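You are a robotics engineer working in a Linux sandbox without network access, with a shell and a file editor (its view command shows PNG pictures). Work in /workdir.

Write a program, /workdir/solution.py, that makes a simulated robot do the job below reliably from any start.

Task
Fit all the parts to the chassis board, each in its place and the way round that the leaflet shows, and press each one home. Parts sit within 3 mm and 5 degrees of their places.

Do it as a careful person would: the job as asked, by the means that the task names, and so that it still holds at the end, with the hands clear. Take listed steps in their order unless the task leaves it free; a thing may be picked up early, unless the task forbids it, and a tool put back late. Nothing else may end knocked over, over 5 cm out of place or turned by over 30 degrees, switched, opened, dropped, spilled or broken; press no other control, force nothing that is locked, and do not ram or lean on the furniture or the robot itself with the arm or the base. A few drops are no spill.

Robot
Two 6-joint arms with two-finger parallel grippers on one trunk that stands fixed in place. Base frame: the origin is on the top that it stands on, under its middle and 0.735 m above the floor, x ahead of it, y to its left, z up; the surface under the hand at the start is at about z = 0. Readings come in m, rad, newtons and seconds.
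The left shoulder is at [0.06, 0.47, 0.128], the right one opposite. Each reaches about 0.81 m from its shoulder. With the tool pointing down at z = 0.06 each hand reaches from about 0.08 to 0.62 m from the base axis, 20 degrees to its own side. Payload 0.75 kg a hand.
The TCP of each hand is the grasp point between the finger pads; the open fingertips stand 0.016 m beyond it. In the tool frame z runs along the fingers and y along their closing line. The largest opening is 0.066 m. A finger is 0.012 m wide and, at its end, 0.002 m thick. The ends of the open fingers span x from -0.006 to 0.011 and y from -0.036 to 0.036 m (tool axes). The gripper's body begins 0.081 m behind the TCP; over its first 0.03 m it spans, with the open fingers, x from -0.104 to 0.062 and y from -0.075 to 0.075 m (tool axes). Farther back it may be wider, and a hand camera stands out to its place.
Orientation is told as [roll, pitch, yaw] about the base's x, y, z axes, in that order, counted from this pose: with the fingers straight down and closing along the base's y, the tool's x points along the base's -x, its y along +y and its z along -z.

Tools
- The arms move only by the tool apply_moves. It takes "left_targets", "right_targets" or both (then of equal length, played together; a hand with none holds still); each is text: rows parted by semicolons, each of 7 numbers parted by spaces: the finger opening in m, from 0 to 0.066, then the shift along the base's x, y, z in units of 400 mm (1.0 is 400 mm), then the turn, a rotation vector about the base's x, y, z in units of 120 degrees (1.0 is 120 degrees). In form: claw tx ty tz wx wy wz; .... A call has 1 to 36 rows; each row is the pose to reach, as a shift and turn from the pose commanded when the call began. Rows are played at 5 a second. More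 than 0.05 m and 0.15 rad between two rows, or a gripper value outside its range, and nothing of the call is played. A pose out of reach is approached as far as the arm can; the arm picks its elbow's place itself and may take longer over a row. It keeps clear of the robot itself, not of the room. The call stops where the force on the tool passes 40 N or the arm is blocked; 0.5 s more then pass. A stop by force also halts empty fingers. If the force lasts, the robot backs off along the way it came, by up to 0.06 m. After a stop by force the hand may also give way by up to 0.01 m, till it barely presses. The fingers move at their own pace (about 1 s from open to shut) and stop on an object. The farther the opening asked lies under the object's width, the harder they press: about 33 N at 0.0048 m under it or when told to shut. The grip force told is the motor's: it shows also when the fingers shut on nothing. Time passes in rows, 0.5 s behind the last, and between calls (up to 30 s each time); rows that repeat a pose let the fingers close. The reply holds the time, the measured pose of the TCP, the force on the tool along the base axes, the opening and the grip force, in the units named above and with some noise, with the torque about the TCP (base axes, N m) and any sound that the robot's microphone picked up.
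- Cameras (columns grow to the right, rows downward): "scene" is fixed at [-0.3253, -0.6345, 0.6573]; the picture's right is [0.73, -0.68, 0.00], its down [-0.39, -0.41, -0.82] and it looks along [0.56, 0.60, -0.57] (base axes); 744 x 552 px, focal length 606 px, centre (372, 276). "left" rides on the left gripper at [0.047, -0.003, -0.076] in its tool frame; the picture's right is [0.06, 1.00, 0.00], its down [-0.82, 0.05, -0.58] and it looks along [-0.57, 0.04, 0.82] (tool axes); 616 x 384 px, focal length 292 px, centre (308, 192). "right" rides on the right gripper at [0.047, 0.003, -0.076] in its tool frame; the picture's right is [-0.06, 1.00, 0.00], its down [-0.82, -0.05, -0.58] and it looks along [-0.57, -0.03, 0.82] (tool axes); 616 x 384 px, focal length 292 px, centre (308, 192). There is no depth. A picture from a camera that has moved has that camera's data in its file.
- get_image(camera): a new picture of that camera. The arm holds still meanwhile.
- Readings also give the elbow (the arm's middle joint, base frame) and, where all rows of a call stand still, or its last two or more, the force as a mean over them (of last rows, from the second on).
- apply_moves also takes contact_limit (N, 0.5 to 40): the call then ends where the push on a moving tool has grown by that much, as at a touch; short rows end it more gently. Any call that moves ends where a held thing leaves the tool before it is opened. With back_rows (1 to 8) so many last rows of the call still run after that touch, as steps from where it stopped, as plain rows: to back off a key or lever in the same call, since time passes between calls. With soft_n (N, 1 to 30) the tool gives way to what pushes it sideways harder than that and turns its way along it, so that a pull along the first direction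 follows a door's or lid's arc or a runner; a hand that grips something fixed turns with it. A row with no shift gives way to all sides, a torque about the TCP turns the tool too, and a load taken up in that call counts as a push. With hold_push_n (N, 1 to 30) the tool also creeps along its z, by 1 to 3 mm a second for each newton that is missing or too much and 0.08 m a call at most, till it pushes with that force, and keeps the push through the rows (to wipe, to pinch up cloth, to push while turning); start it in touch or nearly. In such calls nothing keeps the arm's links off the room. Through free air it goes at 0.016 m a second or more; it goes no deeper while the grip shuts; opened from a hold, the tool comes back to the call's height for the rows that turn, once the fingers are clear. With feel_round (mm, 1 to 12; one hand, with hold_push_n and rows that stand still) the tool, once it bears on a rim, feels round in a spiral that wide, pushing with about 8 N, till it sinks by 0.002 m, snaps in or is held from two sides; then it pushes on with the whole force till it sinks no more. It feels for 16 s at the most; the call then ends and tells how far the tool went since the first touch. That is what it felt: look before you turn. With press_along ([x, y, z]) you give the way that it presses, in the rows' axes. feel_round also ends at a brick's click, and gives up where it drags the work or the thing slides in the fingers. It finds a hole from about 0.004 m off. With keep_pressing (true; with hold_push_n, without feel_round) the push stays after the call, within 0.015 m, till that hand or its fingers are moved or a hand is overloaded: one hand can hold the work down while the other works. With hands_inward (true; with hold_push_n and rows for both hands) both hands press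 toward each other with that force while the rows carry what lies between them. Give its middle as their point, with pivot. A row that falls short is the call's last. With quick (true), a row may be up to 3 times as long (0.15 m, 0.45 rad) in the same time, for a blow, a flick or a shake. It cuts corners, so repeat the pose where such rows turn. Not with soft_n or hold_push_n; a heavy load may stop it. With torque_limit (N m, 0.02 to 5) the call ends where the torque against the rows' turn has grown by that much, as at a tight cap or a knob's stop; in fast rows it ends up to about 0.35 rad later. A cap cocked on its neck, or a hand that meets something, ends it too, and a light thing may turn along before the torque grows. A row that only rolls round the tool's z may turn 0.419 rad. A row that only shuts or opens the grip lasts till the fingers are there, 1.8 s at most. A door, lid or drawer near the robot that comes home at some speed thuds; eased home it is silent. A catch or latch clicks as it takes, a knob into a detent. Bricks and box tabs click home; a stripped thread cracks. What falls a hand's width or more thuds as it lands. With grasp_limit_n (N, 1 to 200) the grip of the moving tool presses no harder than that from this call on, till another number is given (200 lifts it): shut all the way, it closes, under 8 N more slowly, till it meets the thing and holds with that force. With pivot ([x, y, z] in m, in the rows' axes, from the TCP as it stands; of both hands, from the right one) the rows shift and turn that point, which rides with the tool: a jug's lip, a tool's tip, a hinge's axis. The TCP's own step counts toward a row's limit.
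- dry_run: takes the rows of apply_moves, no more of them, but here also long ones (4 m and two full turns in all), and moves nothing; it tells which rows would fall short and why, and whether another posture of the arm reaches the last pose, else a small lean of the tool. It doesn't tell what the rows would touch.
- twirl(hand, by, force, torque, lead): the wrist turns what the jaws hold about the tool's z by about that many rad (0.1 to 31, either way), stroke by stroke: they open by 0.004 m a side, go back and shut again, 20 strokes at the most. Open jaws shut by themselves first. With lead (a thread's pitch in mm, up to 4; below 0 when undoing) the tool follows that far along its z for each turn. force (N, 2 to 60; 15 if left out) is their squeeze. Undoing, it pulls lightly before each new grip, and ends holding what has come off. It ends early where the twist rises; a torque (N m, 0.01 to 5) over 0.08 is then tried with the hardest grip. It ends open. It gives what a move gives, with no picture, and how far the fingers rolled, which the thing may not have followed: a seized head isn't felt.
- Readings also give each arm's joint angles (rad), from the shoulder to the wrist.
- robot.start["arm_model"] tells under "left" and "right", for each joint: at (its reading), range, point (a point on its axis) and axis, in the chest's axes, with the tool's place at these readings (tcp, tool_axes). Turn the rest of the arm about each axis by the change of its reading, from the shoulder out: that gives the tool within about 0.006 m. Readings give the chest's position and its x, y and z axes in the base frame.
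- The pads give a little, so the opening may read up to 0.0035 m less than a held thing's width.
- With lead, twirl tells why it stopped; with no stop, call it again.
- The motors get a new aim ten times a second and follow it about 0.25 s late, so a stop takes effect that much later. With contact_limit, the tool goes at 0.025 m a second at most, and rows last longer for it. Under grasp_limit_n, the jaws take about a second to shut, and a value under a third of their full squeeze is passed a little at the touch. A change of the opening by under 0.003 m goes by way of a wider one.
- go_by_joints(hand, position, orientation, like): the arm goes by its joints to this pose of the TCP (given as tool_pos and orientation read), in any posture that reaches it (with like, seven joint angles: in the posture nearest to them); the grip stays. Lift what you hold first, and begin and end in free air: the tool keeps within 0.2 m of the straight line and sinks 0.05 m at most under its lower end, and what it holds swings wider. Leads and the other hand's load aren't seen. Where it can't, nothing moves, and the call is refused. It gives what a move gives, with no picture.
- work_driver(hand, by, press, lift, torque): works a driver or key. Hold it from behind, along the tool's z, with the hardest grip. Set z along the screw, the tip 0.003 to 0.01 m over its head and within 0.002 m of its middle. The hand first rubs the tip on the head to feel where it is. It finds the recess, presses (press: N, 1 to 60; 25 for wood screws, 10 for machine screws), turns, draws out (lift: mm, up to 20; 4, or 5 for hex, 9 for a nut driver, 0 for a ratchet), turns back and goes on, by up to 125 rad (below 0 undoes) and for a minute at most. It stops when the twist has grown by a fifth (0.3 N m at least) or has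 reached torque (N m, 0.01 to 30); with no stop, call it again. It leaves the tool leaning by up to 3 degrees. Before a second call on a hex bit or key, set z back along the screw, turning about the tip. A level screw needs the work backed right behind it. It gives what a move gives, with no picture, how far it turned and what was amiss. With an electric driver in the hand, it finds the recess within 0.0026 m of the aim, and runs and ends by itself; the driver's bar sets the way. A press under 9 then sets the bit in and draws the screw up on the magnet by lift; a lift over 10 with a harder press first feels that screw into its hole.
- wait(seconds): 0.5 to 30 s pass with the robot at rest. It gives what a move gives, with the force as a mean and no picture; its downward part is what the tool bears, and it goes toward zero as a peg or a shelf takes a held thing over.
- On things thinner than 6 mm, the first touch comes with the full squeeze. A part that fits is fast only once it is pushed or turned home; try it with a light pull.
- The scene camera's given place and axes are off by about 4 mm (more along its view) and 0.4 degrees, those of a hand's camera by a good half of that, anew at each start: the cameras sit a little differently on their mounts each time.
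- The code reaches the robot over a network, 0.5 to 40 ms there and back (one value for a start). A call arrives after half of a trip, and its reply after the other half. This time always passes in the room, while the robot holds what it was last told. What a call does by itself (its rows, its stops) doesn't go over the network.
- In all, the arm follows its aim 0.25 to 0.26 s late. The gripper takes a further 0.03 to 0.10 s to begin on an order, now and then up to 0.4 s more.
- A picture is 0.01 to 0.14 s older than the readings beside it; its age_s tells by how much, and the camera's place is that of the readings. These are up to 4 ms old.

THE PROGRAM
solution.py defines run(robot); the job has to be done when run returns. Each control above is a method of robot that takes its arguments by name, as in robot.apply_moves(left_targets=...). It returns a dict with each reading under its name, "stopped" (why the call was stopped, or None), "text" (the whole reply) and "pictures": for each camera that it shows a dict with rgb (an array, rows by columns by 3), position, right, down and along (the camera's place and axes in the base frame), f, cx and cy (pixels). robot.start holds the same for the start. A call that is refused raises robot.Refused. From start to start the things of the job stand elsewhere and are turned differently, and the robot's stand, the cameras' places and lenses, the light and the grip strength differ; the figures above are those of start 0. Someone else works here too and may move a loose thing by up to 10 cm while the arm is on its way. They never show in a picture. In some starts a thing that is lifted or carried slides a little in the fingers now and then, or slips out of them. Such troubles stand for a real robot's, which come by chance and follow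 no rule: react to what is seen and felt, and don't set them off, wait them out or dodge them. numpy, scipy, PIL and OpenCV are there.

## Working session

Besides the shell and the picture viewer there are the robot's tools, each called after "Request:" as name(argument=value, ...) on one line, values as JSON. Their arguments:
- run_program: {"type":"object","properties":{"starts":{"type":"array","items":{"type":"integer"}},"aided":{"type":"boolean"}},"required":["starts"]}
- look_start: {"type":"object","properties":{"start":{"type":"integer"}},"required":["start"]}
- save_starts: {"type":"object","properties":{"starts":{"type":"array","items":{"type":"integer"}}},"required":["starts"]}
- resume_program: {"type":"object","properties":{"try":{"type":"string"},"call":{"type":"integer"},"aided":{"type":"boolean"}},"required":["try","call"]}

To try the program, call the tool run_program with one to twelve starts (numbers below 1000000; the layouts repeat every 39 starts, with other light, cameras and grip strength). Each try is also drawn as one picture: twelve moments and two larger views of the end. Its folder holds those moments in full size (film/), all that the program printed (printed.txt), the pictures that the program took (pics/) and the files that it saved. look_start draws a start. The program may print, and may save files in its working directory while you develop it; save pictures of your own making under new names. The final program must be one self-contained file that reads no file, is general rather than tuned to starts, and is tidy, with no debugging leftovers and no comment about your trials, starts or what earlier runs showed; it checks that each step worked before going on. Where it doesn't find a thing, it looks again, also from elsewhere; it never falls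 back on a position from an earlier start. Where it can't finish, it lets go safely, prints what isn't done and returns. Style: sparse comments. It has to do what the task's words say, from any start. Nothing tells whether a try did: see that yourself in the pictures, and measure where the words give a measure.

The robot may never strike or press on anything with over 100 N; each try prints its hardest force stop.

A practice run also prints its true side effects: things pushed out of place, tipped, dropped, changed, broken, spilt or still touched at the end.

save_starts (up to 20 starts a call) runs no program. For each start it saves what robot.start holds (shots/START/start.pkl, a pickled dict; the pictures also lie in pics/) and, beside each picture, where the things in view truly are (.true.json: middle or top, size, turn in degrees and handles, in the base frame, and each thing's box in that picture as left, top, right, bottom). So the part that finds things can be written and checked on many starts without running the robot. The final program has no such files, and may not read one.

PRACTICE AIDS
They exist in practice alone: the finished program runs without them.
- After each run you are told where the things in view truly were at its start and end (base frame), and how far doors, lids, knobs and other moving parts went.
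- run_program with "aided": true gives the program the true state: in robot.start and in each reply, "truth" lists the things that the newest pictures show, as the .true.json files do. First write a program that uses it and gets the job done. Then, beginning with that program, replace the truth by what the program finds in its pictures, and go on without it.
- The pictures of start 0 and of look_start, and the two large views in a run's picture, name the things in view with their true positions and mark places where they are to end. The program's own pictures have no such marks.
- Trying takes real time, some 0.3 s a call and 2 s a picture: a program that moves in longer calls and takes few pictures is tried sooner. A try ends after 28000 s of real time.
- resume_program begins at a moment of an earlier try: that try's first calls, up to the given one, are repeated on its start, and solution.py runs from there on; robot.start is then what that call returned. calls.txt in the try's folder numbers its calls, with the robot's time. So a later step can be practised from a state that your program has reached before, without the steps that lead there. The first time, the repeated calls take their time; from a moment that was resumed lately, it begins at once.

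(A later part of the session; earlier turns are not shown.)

View /workdir/tmp/m.png

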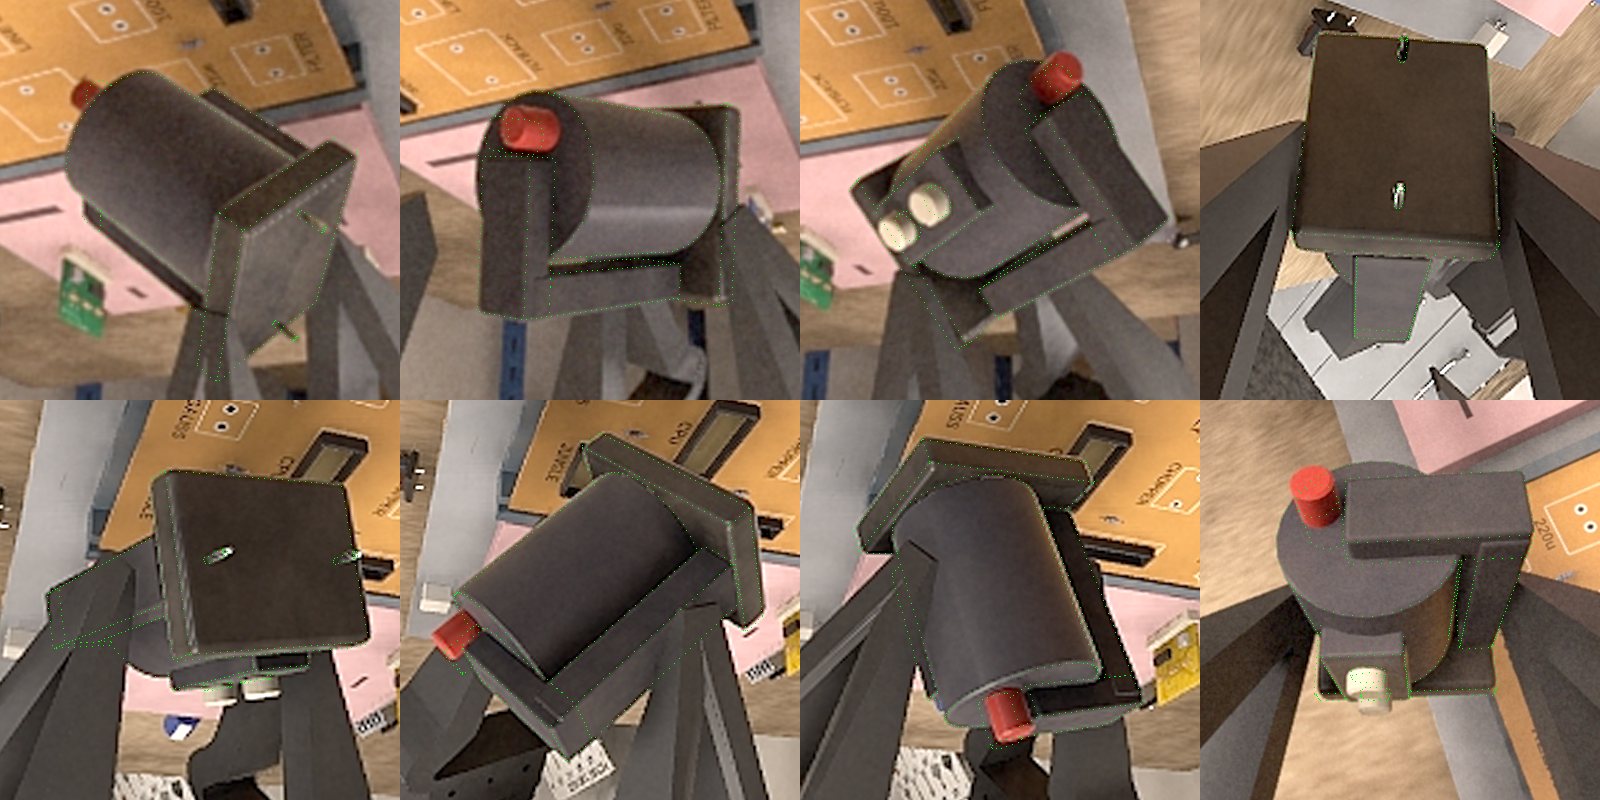

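```bash
cd /workdir && ls && wc -l src/*.py
```

```text
build.py
dev
mont.py
pics
runs
shots
solution.py
src
start0
survey.py
tmp
  156 src/10_geometry.py
   51 src/15_colours.py
  139 src/20_solids.py
   77 src/25_parts.py
   50 src/27_room.py
  151 src/30_views.py
  175 src/35_search.py
   59 src/40_furniture.py
  193 src/50_arm.py
  196 src/55_grips.py
  269 src/60_bench.py
   18 src/65_survey.py
  149 src/70_steps.py
   71 src/75_seating.py
   43 src/80_job.py
 1797 total
```

```bash
cd /workdir && cat src/00*.py src/10_geometry.py src/15_colours.py src/20_solids.py
```

```text
"""Fits the eighteen parts of a television chassis with two arms and their hand cameras.

The arms calibrate themselves on the printed board. Parts are found by fitting solid models to
several pictures, passed between the hands until one can set them in, pressed home and checked.
"""
import copy
import itertools
from functools import cached_property, lru_cache

import cv2
import numpy as np
from scipy import ndimage
from scipy.sparse.csgraph import dijkstra
from scipy.spatial import ConvexHull, cKDTree
from scipy.spatial.transform import Rotation

MM = 0.001
EYE = np.eye(3)
UP = EYE[2]


# ---------------------------------------------------------------- poses and kinematics

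def pose(R=EYE, p=(0, 0, 0)):
    R, p = np.asarray(R), np.asarray(p)
    T = np.zeros(np.broadcast_shapes(R.shape[:-2], p.shape[:-1]) + (4, 4))
    T[..., :3, :3], T[..., :3, 3], T[..., 3, 3] = R, p, 1
    return T


def shift(p):
    return pose(EYE, p)


def inv(T):
    R = np.swapaxes(T[..., :3, :3], -1, -2)
    return pose(R, -(R @ T[..., :3, 3:])[..., 0])


def apply(T, points):
    return points @ np.swapaxes(T[..., :3, :3], -1, -2) + T[..., None, :3, 3]


def at(T, point):
    return T[..., :3, :3] @ point + T[..., :3, 3]


def norm(v):
    return np.sqrt(dot(v, v))


def dot(a, b):
    return np.einsum('...i,...i->...', a, b)


def unit(v):
    v = np.asarray(v, float)
    return v / (norm(v)[..., None] + 1e-12)


def turn(axis, angle):
    R = np.zeros(np.shape(angle) + (3, 3))
    i, j = (axis + 1) % 3, (axis + 2) % 3
    R[..., axis, axis] = 1
    R[..., i, i] = R[..., j, j] = np.cos(angle)
    R[..., j, i] = np.sin(angle)
    R[..., i, j] = -R[..., j, i]
    return R


def rotation(vector):
    return Rotation.from_rotvec(vector).as_matrix()


def exp6(v):
    return pose(rotation(v[..., 3:]), v[..., :3])


def log6(T):
    return np.concatenate([T[..., :3, 3], Rotation.from_matrix(T[..., :3, :3]).as_rotvec()], -1)


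def angle_between(A, B):
    trace = (A[..., :3, :3] * B[..., :3, :3]).sum((-1, -2))
    return np.arccos(np.clip((trace - 1) / 2, -1, 1))


def about(point, T):
    return shift(point) @ T @ shift(-np.asarray(point))


def straight(A, B, length, angle):
    """Poses that lead from A to B in steps no greater than these."""
    way = log6(inv(A) @ B)
    count = int(max(norm(way[:3]) / length, norm(way[3:]) / angle)) + 1
    return list(A @ exp6(np.arange(1, count + 1)[:, None] / count * way))


def sphere_points(n):
    k = np.arange(n) + 0.5
    z, a = 1 - 2 * k / n, np.pi * (1 + 5 ** 0.5) * k
    return np.c_[np.sqrt(1 - z * z) * np.cos(a), np.sqrt(1 - z * z) * np.sin(a), z]


def facing(direction, roll):
    x, y, z = np.moveaxis(direction, -1, 0)
    return turn(2, np.arctan2(y, x)) @ turn(1, np.arccos(np.clip(z, -1, 1))) @ turn(2, roll)


DOWN = np.diag([-1.0, 1, -1])
LINK_TO_TOOL = turn(1, np.pi / 2)
UPPER_ARM, FOREARM, HAND_LENGTH = np.array([0.05955, 0, 0.3]), 0.3, 0.1998
JOINT_LOW = np.array([-3.0, -1.75, -1.09, -2.95, 0.3, -2.98])
JOINT_HIGH = np.array([3.0, 1.19, 1.47, 2.95, 2.13, 2.98])
LINK_MASSES = (0.79, 0.32, 0.41, 0.115, 0.70)


def chain(q):
    """Joint axes, points on them and the tool's pose, all seen from the shoulder."""
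    waist = turn(2, q[..., 0])
    upper = waist @ turn(1, q[..., 1])
    fore = upper @ turn(1, q[..., 2]) @ turn(0, q[..., 3])
    hand = fore @ turn(1, q[..., 4]) @ turn(0, q[..., 5])
    elbow = upper @ UPPER_ARM
    wrist = elbow + FOREARM * fore[..., 0]
    axes = [waist[..., 2], waist[..., 1], waist[..., 1], fore[..., 0], fore[..., 1], hand[..., 0]]
    points = [0 * elbow, 0 * elbow, elbow, elbow, wrist, wrist]
    tool = pose(hand @ LINK_TO_TOOL, wrist + HAND_LENGTH * hand[..., 0])
    return np.stack(axes, -2), np.stack(points, -2), tool


def solve_joints(T):
    wrist = T[..., :3, 3] - HAND_LENGTH * T[..., :3, 2]
    d, upper = norm(wrist), norm(UPPER_ARM)
    waist, rise = np.arctan2(wrist[..., 1], wrist[..., 0]), np.arcsin(wrist[..., 2] / d)
    above = np.arccos(np.clip((upper ** 2 + d * d - FOREARM ** 2) / (2 * upper * d), -1, 1))
    below = np.arccos(np.clip((FOREARM ** 2 + d * d - upper ** 2) / (2 * FOREARM * d), -1, 1))
    shoulder = np.arctan2(UPPER_ARM[2], UPPER_ARM[0]) - rise - above
    M = np.swapaxes(turn(2, waist) @ turn(1, below - rise), -1, -2) @ T[..., :3, :3] @ LINK_TO_TOOL.T
    return np.stack([waist, shoulder, below - rise - shoulder, np.arctan2(M[..., 1, 0], -M[..., 2, 0]),
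                     np.arccos(np.clip(M[..., 0, 0], -1, 1)), np.arctan2(M[..., 0, 1], M[..., 0, 2])], -1)


def joint_room(q):
    return np.minimum(q - JOINT_LOW, JOINT_HIGH - q).min(-1)


def gravity_torque(q):
    axes, points, tool = chain(q)
    elbow, wrist = points[2], points[4]
    centres = [0.68 * elbow, elbow + 0.35 * (wrist - elbow), elbow + 0.84 * (wrist - elbow),
               wrist + 0.047 * tool[:3, 2], wrist + 0.115 * tool[:3, 2] - 0.024 * tool[:3, 0]]
    torque = np.zeros(6)
    for link, (mass, centre) in enumerate(zip(LINK_MASSES, centres), 2):
        torque[:link] += dot(axes, np.cross(centre - points, -9.81 * mass * UP))[:link]
    return torque


# ---------------------------------------------------------------- colours

# Mean tint (log brightness, red against blue, green), then the spread of brightness, saturation and hue.
TINTS = {
    'unknown': (4.2, 0.25, 0.0, 0.9, 0.4, 0.3),
    'wood': (4.45, 0.56, 0.08, 0.36, 0.06, 0.025),
    'mat': (4.65, 0.12, -0.02, 0.38, 0.045, 0.02),
    'ply': (3.7, 0.82, 0.17, 0.42, 0.22, 0.05),
    'foam': (5.0, 0.33, -0.24, 0.34, 0.05, 0.025),
    'pocket': (4.2, 0.3, -0.15, 0.36, 0.07, 0.06),
    'pcb': (4.9, 0.95, 0.22, 0.3, 0.15, 0.05),
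    'silk': (5.1, 0.6, 0.15, 0.3, 0.2, 0.05),
    'hole': (4.2, 0.4, 0.05, 0.5, 0.2, 0.05),
    'rail': (4.0, 0.03, -0.02, 0.45, 0.11, 0.045),
    'paper': (4.9, 0.29, 0.03, 0.45, 0.12, 0.025),
    'robot': (3.4, 0.3, -0.03, 0.48, 0.11, 0.07),
    'black': (3.7, 0.24, -0.04, 0.38, 0.11, 0.07),
    'cream': (4.95, 0.3, 0.02, 0.38, 0.12, 0.045),
    'red': (4.1, 1.35, -0.87, 0.4, 0.4, 0.08),
    'green': (4.2, -0.25, 1.2, 0.38, 0.4, 0.2),
    'blue': (4.0, -0.62, -0.34, 0.35, 0.23, 0.13),
    'azure': (4.4, -0.88, -0.07, 0.32, 0.2, 0.1),
    'yellow': (4.3, 1.65, 1.05, 0.38, 0.55, 0.14),
    'gold': (4.3, 1.25, 0.6, 0.48, 0.3, 0.08),
    'silver': (4.5, 0.21, -0.01, 0.5, 0.09, 0.03),
    'mirror': (4.6, 0.28, -0.01, 0.42, 0.13, 0.06),
    'brass': (4.5, 0.7, 0.17, 0.38, 0.15, 0.08),
    'copper': (3.9, 1.41, 0.04, 0.48, 0.27, 0.12),
    'brown': (4.0, 0.96, -0.11, 0.33, 0.19, 0.07),
    'teal': (4.5, -0.79, 0.97, 0.32, 0.3, 0.07),
    'pin': (4.6, 0.25, 0.0, 0.45, 0.15, 0.045),
    'legs': (4.0, 0.34, 0.01, 0.42, 0.17, 0.06),
}
MATERIALS = list(TINTS)
SHINY = [MATERIALS.index(m) for m in ('silver', 'mirror', 'pin', 'legs', 'brass')]
SHEEN = {'silk': 1, 'hole': -1}
TINT_TABLE = np.array(list(TINTS.values()), np.float32)


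def tint(rgb):
    r, g, b = np.moveaxis(np.log(np.maximum(rgb, 0) + 6), -1, 0)
    return np.stack([(r + g + b) / 3, r - b, 2 * g - r - b], -1)


def likelihood(tints, material):
    mean, spread = TINT_TABLE[material, :3], TINT_TABLE[material, 3:]
    c, s = unit(mean[1:])
    d = (tints - mean) @ (np.float32([[1, 0, 0], [0, c, -s], [0, s, c]]) / spread)
    return (1 + dot(d, d) / 7) ** -5 / spread.prod()


# ---------------------------------------------------------------- solid models

class Solid:
    """A convex body; its corners and the radius of its edges are given in mm."""

    def __init__(self, material, corners, radius=0.0):
        self.material, self.radius = MATERIALS.index(material), radius * MM
        self.corners = np.array(corners, float) * MM
        self.planes = np.unique(ConvexHull(self.corners).equations.round(7) + 0.0, axis=0)
        self.on_face = abs(self.planes[:, :3] @ self.corners.T + self.planes[:, 3:]) < 1e-6
        self.flat = np.ptp(self.corners, axis=0).min() < 0.35 * MM

    def distance(self, points):
        return (self.planes[:, :3] @ points.T + self.planes[:, 3:]).max(0)

    def hit(self, origins, rays):
        normals = self.planes[:, :3]
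        slope = normals @ np.atleast_2d(rays).T + 1e-12
        t = -(normals @ np.atleast_2d(origins).T + self.planes[:, 3:]) / slope
        enter, leave = np.where(slope < 0, t, 0).max(0), np.where(slope > 0, t, np.inf).min(0)
        return np.where(enter < leave, enter, np.inf)

    def edge_samples(self, step):
        for i, j in np.argwhere(np.triu(self.on_face @ self.on_face.T.astype(int), 1) >= 2):
            a, b = self.corners[self.on_face[i] & self.on_face[j]][[0, -1]]
            n = int(norm(b - a) / step) + 1
            for k in range(n):
                yield (a + (b - a) * (k + 0.5) / n, (b - a) / n, self.planes[i, :3], self.planes[j, :3],
                       self.radius)

    def face_samples(self, step):
        for plane, on_face in zip(self.planes, self.on_face):
            corners = self.corners[on_face]
            axes = facing(plane[:3], 0.0)[:, :2]
            flat = (corners - corners[0]) @ axes
            counts = (np.ptp(flat, axis=0) / step).astype(int) + 1
            cell = np.ptp(flat, axis=0) / counts
            points = corners[0] + (flat.min(0) + (np.argwhere(np.ones(counts)) + 0.5) * cell) @ axes.T
            for point in points[self.distance(points) < 1e-6]:
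                yield point, plane[:3] * cell.prod(), self.material


def span(extent):
    return (-extent, extent) if np.isscalar(extent) else extent


def box(material, x, y, z, radius=0.0):
    return Solid(material, list(itertools.product(span(x), span(y), span(z))), radius)


def cylinder(material, axis, centre, r, extent, radius=0.0):
    sides = 8 if r < 1.5 else 16 if r < 6 else 32
    ring = [(centre[0] + r * np.cos(a), centre[1] + r * np.sin(a)) for a in np.arange(sides) * 2 * np.pi / sides]
    return Solid(material, [np.insert(p, axis, end) for p in ring for end in span(extent)], radius)


class Model:
    def __init__(self, solids, step=1.5 * MM):
        self.solids, self.step = solids, step
        self.corners = np.concatenate([s.corners for s in solids])
        self.low, self.high = self.corners.min(0), self.corners.max(0)
        self.centre = (self.low + self.high) / 2
        self.radius = norm(self.corners - self.centre).max()
        self.flat = np.array([s.flat for s in solids])
        self.sheen = np.array([SHEEN.get(MATERIALS[s.material], 0) for s in solids])

    def distance(self, points):
        return np.min([s.distance(points) for s in self.solids], 0)

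    def in_sight(self, points, eye):
        free, limit = np.ones(len(points), bool), 1 - 0.3 * MM / norm(points - eye)
        for solid in self.solids:
            if not solid.flat:
                free &= solid.hit(eye, points - eye) > limit
        return free

    @cached_property
    def edges(self):
        rows = [(*row, k) for k, s in enumerate(self.solids) for row in s.edge_samples(self.step)]
        point, along, n1, n2, radius, owner = map(np.array, zip(*rows))
        covered = [self.distance(point + (a - 0.5 * b) * 0.04 * MM) < 0 for a, b in ((n1, n2), (n2, n1))]
        n1, n2 = np.where(covered[0][:, None], n2, n1), np.where(covered[1][:, None], n1, n2)
        joint = covered[0] | covered[1]
        sharp = dot(n1, n2) < 0.6
        keep = ~(covered[0] & covered[1]) & ~(joint & np.array([s.flat for s in self.solids])[owner])
        return [a[keep] for a in (point, along, n1, n2, radius * sharp, sharp, joint, owner)]

    @cached_property
    def faces(self):
        point, area, material = map(np.array, zip(*[r for s in self.solids for r in s.face_samples(1.6 * self.step)]))
        keep = self.distance(point + unit(area) * 0.04 * MM) > 0
        return point[keep], area[keep], material[keep]

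    @lru_cache(None)
    def cloud(self, spacing):
        """Points all over the surface, those on corners and edges by preference."""
        points = np.r_[self.corners, self.edges[0], self.faces[0]]
        keep, tree = np.ones(len(points), bool), cKDTree(points)
        for k, point in enumerate(points):
            if keep[k]:
                keep[[j for j in tree.query_ball_point(point, spacing) if j > k]] = False
        return points[keep]

    def visible_edges(self, eye):
        """Points on the edges seen from eye, the piece of edge each stands for and its distinctness."""
        point, along, n1, n2, radius, sharp, joint, owner = self.edges
        front1, front2 = dot(n1, eye - point) > 0, dot(n2, eye - point) > 0
        outline = front1 != front2
        k = np.flatnonzero(outline | (front1 & (sharp | joint)))
        k = k[self.in_sight(point[k], eye)]
        both = n1[k] + n2[k]
        side = unit(np.cross(along[k], eye - point[k]))
        way = np.sign(dot(side, np.where(self.sheen[owner[k], None], both * (1, 1, 0), both)))[:, None]
        outward = np.where(outline[k, None], side * way, unit(both))
        return (point[k] + radius[k, None] * (outward - both), along[k] * way,
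                np.where((outline | joint)[k] | self.flat[owner[k]], 1, 0.5), owner[k])

    def visible_faces(self, eye):
        point, area, material = self.faces
        shown = dot(area, unit(eye - point))
        k = np.flatnonzero(shown > 0)
        k = k[self.in_sight(point[k], eye)]
        return point[k], shown[k], material[k]


def clearance(points, things, cap=0.025, margins=0):
    """For each cloud of points, its distance from the nearest of the things, up to cap, less the margins."""
    flat = points.reshape(-1, 3)
    gaps, columns = np.full(len(flat), cap), flat.T.copy()
    for model, T in things:
        middle, reach = at(T, model.centre), abs(T[:3, :3]) @ (model.high - model.centre) + cap
        near = np.flatnonzero(columns[2] < middle[2] + reach[2])
        for axis in (1, 0, 2):
            near = near[abs(columns[axis, near] - middle[axis]) < reach[axis]]
        if len(near):
            gaps[near] = np.minimum(gaps[near], model.distance(apply(inv(T), flat[near])))
    return (gaps.reshape(points.shape[:-1]) - margins).min(-1)cat: 'src/00*.py': No such file or directory
```

```bash
cd /workdir && cat src/25_parts.py src/27_room.py
```

```text
class Part(Model):
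    """Its origin lies between its pins or over its plug, on the underside of its body."""

    def __init__(self, name, seat, solids, symmetric=False, middle=0):
        super().__init__(solids)
        self.name, self.seat, self.symmetric = name, shift(np.array(seat) * MM), symmetric
        self.body_centre, self.pinned = UP * self.high / 2 + (0, middle * MM, 0), seat[2] == 0


def pins(spacing):
    return [cylinder('pin', 2, (x, 0), 0.6, (-5.4, 0)) for x in (-spacing / 2, spacing / 2)]


def card(colour, seat, chip_x, chip_z, can_x):
    resistors = [cylinder('brass', 0, (-2.5, 30), 1.5, (x - 3, x + 3)) for x in (-15, 0, 15)]
    return Part(colour + ' card', (seat, 74, 6), [
        box(colour, 25, 1, (7, 45.7)), box('cream', 26, 4, (0, 7), 0.6), *resistors,
        box('black', (chip_x - 9, chip_x + 9), (-3.5, -1), (chip_z - 3, chip_z + 3), 0.4),
        box('silver', (can_x - 4, can_x + 4), (-5, -1), (11, 19), 0.8), box('cream', 22, 2.5, (-6, 0))])


def heat_sink(colour, seat):
    fins = [box(colour, (x - 0.7, x + 0.7), (-2.5, 8), (0, 40)) for x in np.linspace(-13.3, 13.3, 6)]
    return Part(colour + ' heat sink', (seat, 22, 0), [
        box(colour, 14, (-4, -2.5), (0, 40)), box('black', 7.5, (-8.6, -4), (6.5, 25), 0.6),
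        cylinder('mirror', 1, (0, 22), 2.4, (-9.2, -8.6)), *fins, *pins(22)], middle=2)


def capacitor(colour, seat, r, height):
    return Part(colour + ' capacitor', (seat, -32, 0), [
        cylinder(colour, 2, (0, 0), r, (0, height), 1),
        cylinder('silver', 2, (0, 0), r - 1.6, (height, height + 0.1)),
        box('cream', 0.35 * r, (-r - 0.4, 1.5 - r), (1, height)), *pins(10)])


def chip(name, seat, half):
    return Part(name, seat, [
        box('black', half, 7, (4, 8)), cylinder('cream', 2, (5 - half, 0), 2.8, (8, 8.2)),
        box('legs', half - 2.2, 7, (0, 4)), box('mirror', half - 2, 6.2, (-6, 0), 0.4)])


STEPS = [
    [card('green', -100, -12, 17, 16), card('red', -36, 10, 20, -14), card('blue', 28, -6, 23, 8),
     card('yellow', 92, 12, 18, -16)],
    [Part('flyback transformer', (-104, 22, 0), [
        box('black', 21, 16, (0, 6), 1.4), cylinder('black', 2, (-4, 0), 15, (6, 46)),
        box('black', (13, 20.4), 6, (6, 46)), box('black', (-7, 20.4), 6, (46, 52)),
        box('black', (-12.8, 1.2), (-18.5, -12), (9, 38.5), 0.8), cylinder('red', 2, (-10.7, 0), 3, (46, 54.3)),
        cylinder('cream', 1, (-5.6, 17.6), 3, (-19.6, -18.5)), cylinder('cream', 1, (-5.6, 30.4), 3, (-19.6, -18.5)),
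        *pins(30)]),
     heat_sink('silver', -50)],
    [Part('yellow transformer', (0, 22, 0), [
        box('black', 17, 14, (0, 4), 0.8), box('black', 17, 6, (4, 32), 0.4),
        box('yellow', 12, (6, 13), (8, 28), 2.5), box('yellow', 12, (-13, -6), (8, 28), 2.5), *pins(26)], True),
     heat_sink('gold', 50),
     Part('tuner', (104, 8, 6), [
         box('mirror', 8, 27, (0, 40), 0.6), box('cream', 4.5, 15, (40, 40.3)),
         cylinder('brass', 1, (0, 30), 4.5, (-35.5, -27)), box('cream', 4, 22, (-6, 0), 0.4)])],
    [capacitor('blue', -108, 12, 38), capacitor('brown', -62, 10, 28),
     Part('delay line', (-14, -30, 0), [
         box('teal', 17, 4.5, (0, 28), 1.2), box('cream', 12, 3.5, (28, 28.1)), *pins(24)], True),
     chip('long chip', (48, -30, 6), 26)],
    [Part('mains choke', (-108, -74, 0), [
        box('black', 12, 9, (0, 3.2), 0.8), box('black', 12, 3, (3.2, 22.3), 0.6),
        cylinder('copper', 0, (0, 12.6), 8, (-7.6, -0.8)), cylinder('copper', 0, (0, 12.6), 8, (0.8, 7.6)),
        *pins(16)], True),
     Part('fuse carrier', (-62, -74, 6), [
         box('black', 13.5, 5.5, (0, 8), 0.8), box('red', 9, 3, (8, 16), 1.2), box('cream', 11, 3, (-6, 0), 0.4)], True),
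     Part('relay', (-16, -74, 0), [
         box('azure', 10, 8, (0, 21), 1), box('cream', 6.5, 4.6, (21, 21.2)), *pins(13)], True),
     Part('thermistor', (26, -74, 0), [
         box('cream', 9, 7, (0, 18), 1.2), cylinder('black', 2, (0, 0), 3, (18, 18.2)), *pins(10)], True),
     chip('short chip', (84, -72, 6), 18)],
]
PARTS = [part for step in STEPS for part in step]


def finger(side):
    """Cross sections along the tool's z; y counts from the pad."""
    cuts = ((16, -3.5, 7, 0, 2), (-2, -8.5, 12, 0, 10), (-30, -18, 18, 3.5, 22), (-48, -24, 27, 5.5, 26), (-70, -20, 20, 6, 28))
    rings = [[(x, side * y, z) for x in (x0, x1) for y in (y0, y1)] for z, x0, x1, y0, y1 in cuts]
    return Model([Solid('robot', a + b) for a, b in zip(rings, rings[1:])], 2.5 * MM)


FINGERS = {side: finger(side) for side in (-1, 1)}
PALM = Model([box('robot', (-22, 20), 77, (-100, -70)), box('robot', (-38, 31), 32, (-100, -84)),
              box('robot', (-38, 22), 25, (-200, -100)), box('robot', (-112, -38), 24, (-144, -88))], 8 * MM)
CAMERA_BODY = Model([box('robot', (31, 60), 14, (-94, -71))], 4 * MM)
LINKS = [Model([box('robot', (-65, 35), 45, (-30, 335))], 12 * MM), Model([box('robot', 32, 42, (-30, 330))], 12 * MM)]
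FIXTURES = [(Model([cylinder('robot', 2, (60, y), 112, (0, 30)), cylinder('robot', 2, (60, y), 78, (30, 150))]), pose())
            for y in (-470, 470)] + [(Model([cylinder('robot', 2, (0, 0), 58, (0, 700))]), pose())]
BOUNDS = [(Model([box('unknown', x, y, (-50, 900))]), pose())
          for x, y in (((700, 1000), 1000), ((-400, -20), 1000), (1000, (760, 1300)), (1000, (-1300, -760)))]
TABLE = Model([box('wood', (-200, 720), 900, (-20, 0))])
POCKETS = ((-350, 92, 12, 4), (-210, 92, 4, 23), (-350, 10, 17, 7.5), (-280, 10, 17, 2), (-210, 10, 7, 2),
           (-280, -72, 14, 2), (-210, -72, 13, 2), (280, 92, 10, 2), (350, 92, 15, 2), (280, 10, 7, 2),
           (350, 10, 7, 2), (210, -72, 25, 7.5), (280, -72, 13, 2), (350, -72, 8.5, 2),
           (-280, 92, 23, 3.5), (-350, -72, 23, 3.5), (210, 92, 23, 3.5), (210, 10, 23, 3.5))
MAT = Model([*[box('pocket', (x - a, x + a), (y - b, y + b), (24, 24.1)) for x, y, a, b in POCKETS],
             box('mat', 400, 150, (11.8, 12)), box('ply', 400, 150, (0, 11.8)),
             box('foam', (-386, -174), (-110, 130), (12, 24)), box('foam', (174, 386), (-110, 130), (12, 24))], 6 * MM)
LEAFLET = Model([Solid('paper', [(x, y, z) for x in (-205, 205) for y, z in ((0, 0), (153.5, 266), (200, 0))])], 6 * MM)
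SOCKETS = ((-100, 74, 24, 4.7), (-36, 74, 24, 4.7), (28, 74, 24, 4.7), (92, 74, 24, 4.7), (104, 8, 6, 24),
           (48, -30, 26, 8.2), (84, -72, 18, 8.2), (-62, -74, 13.2, 5.2))
CHASSIS = Model([box('pcb', (-137, 129), 100, (-1.6, 0)),
                 box('rail', (-147, -137), 105, (-27, 4), 1), box('rail', (129, 139), 105, (-27, 4), 1),
                 box('rail', (-137, 129), (-103, -96), (-27, -9), 1), box('rail', (-137, 129), (96, 103), (-27, -9), 1),
                 *[box('black', (x - a, x + a), (y - b, y + b), (0, 6)) for x, y, a, b in SOCKETS]], 4 * MM)


def printed_marks(part):
    (x0, y0, _), (x1, y1, _) = at(part.seat, part.low) / MM - 1.3, at(part.seat, part.high) / MM + 1.3
    marks = [box('silk', (x - 0.5, x + 0.5), (y0, y1), (0, 0.05)) for x in (x0, x1)]
    marks += [box('silk', (x0, x1), (y - 0.5, y + 0.5), (0, 0.05)) for y in (y0, y1)]
    for solid in part.solids:
        if MATERIALS[solid.material] == 'pin':
            centre = at(part.seat, solid.corners.mean(0))[:2] / MM
            marks += [cylinder('silk', 2, centre, 2.7, (0, 0.05)), cylinder('hole', 2, centre, 1.3, (0.05, 0.1))]
    return marks


PRINT = Model([CHASSIS.solids[0], *[mark for part in PARTS for mark in printed_marks(part)]], 3 * MM)
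OUTLINE = Model([box('silk', (-137, 129), 100, (-0.1, 0)),
                 *[box('hole', (x - a, x + a), (y - b, y + b), (3, 3.1)) for x, y, a, b in SOCKETS]], 5 * MM)
BOARD_HEIGHT = 0.039
```

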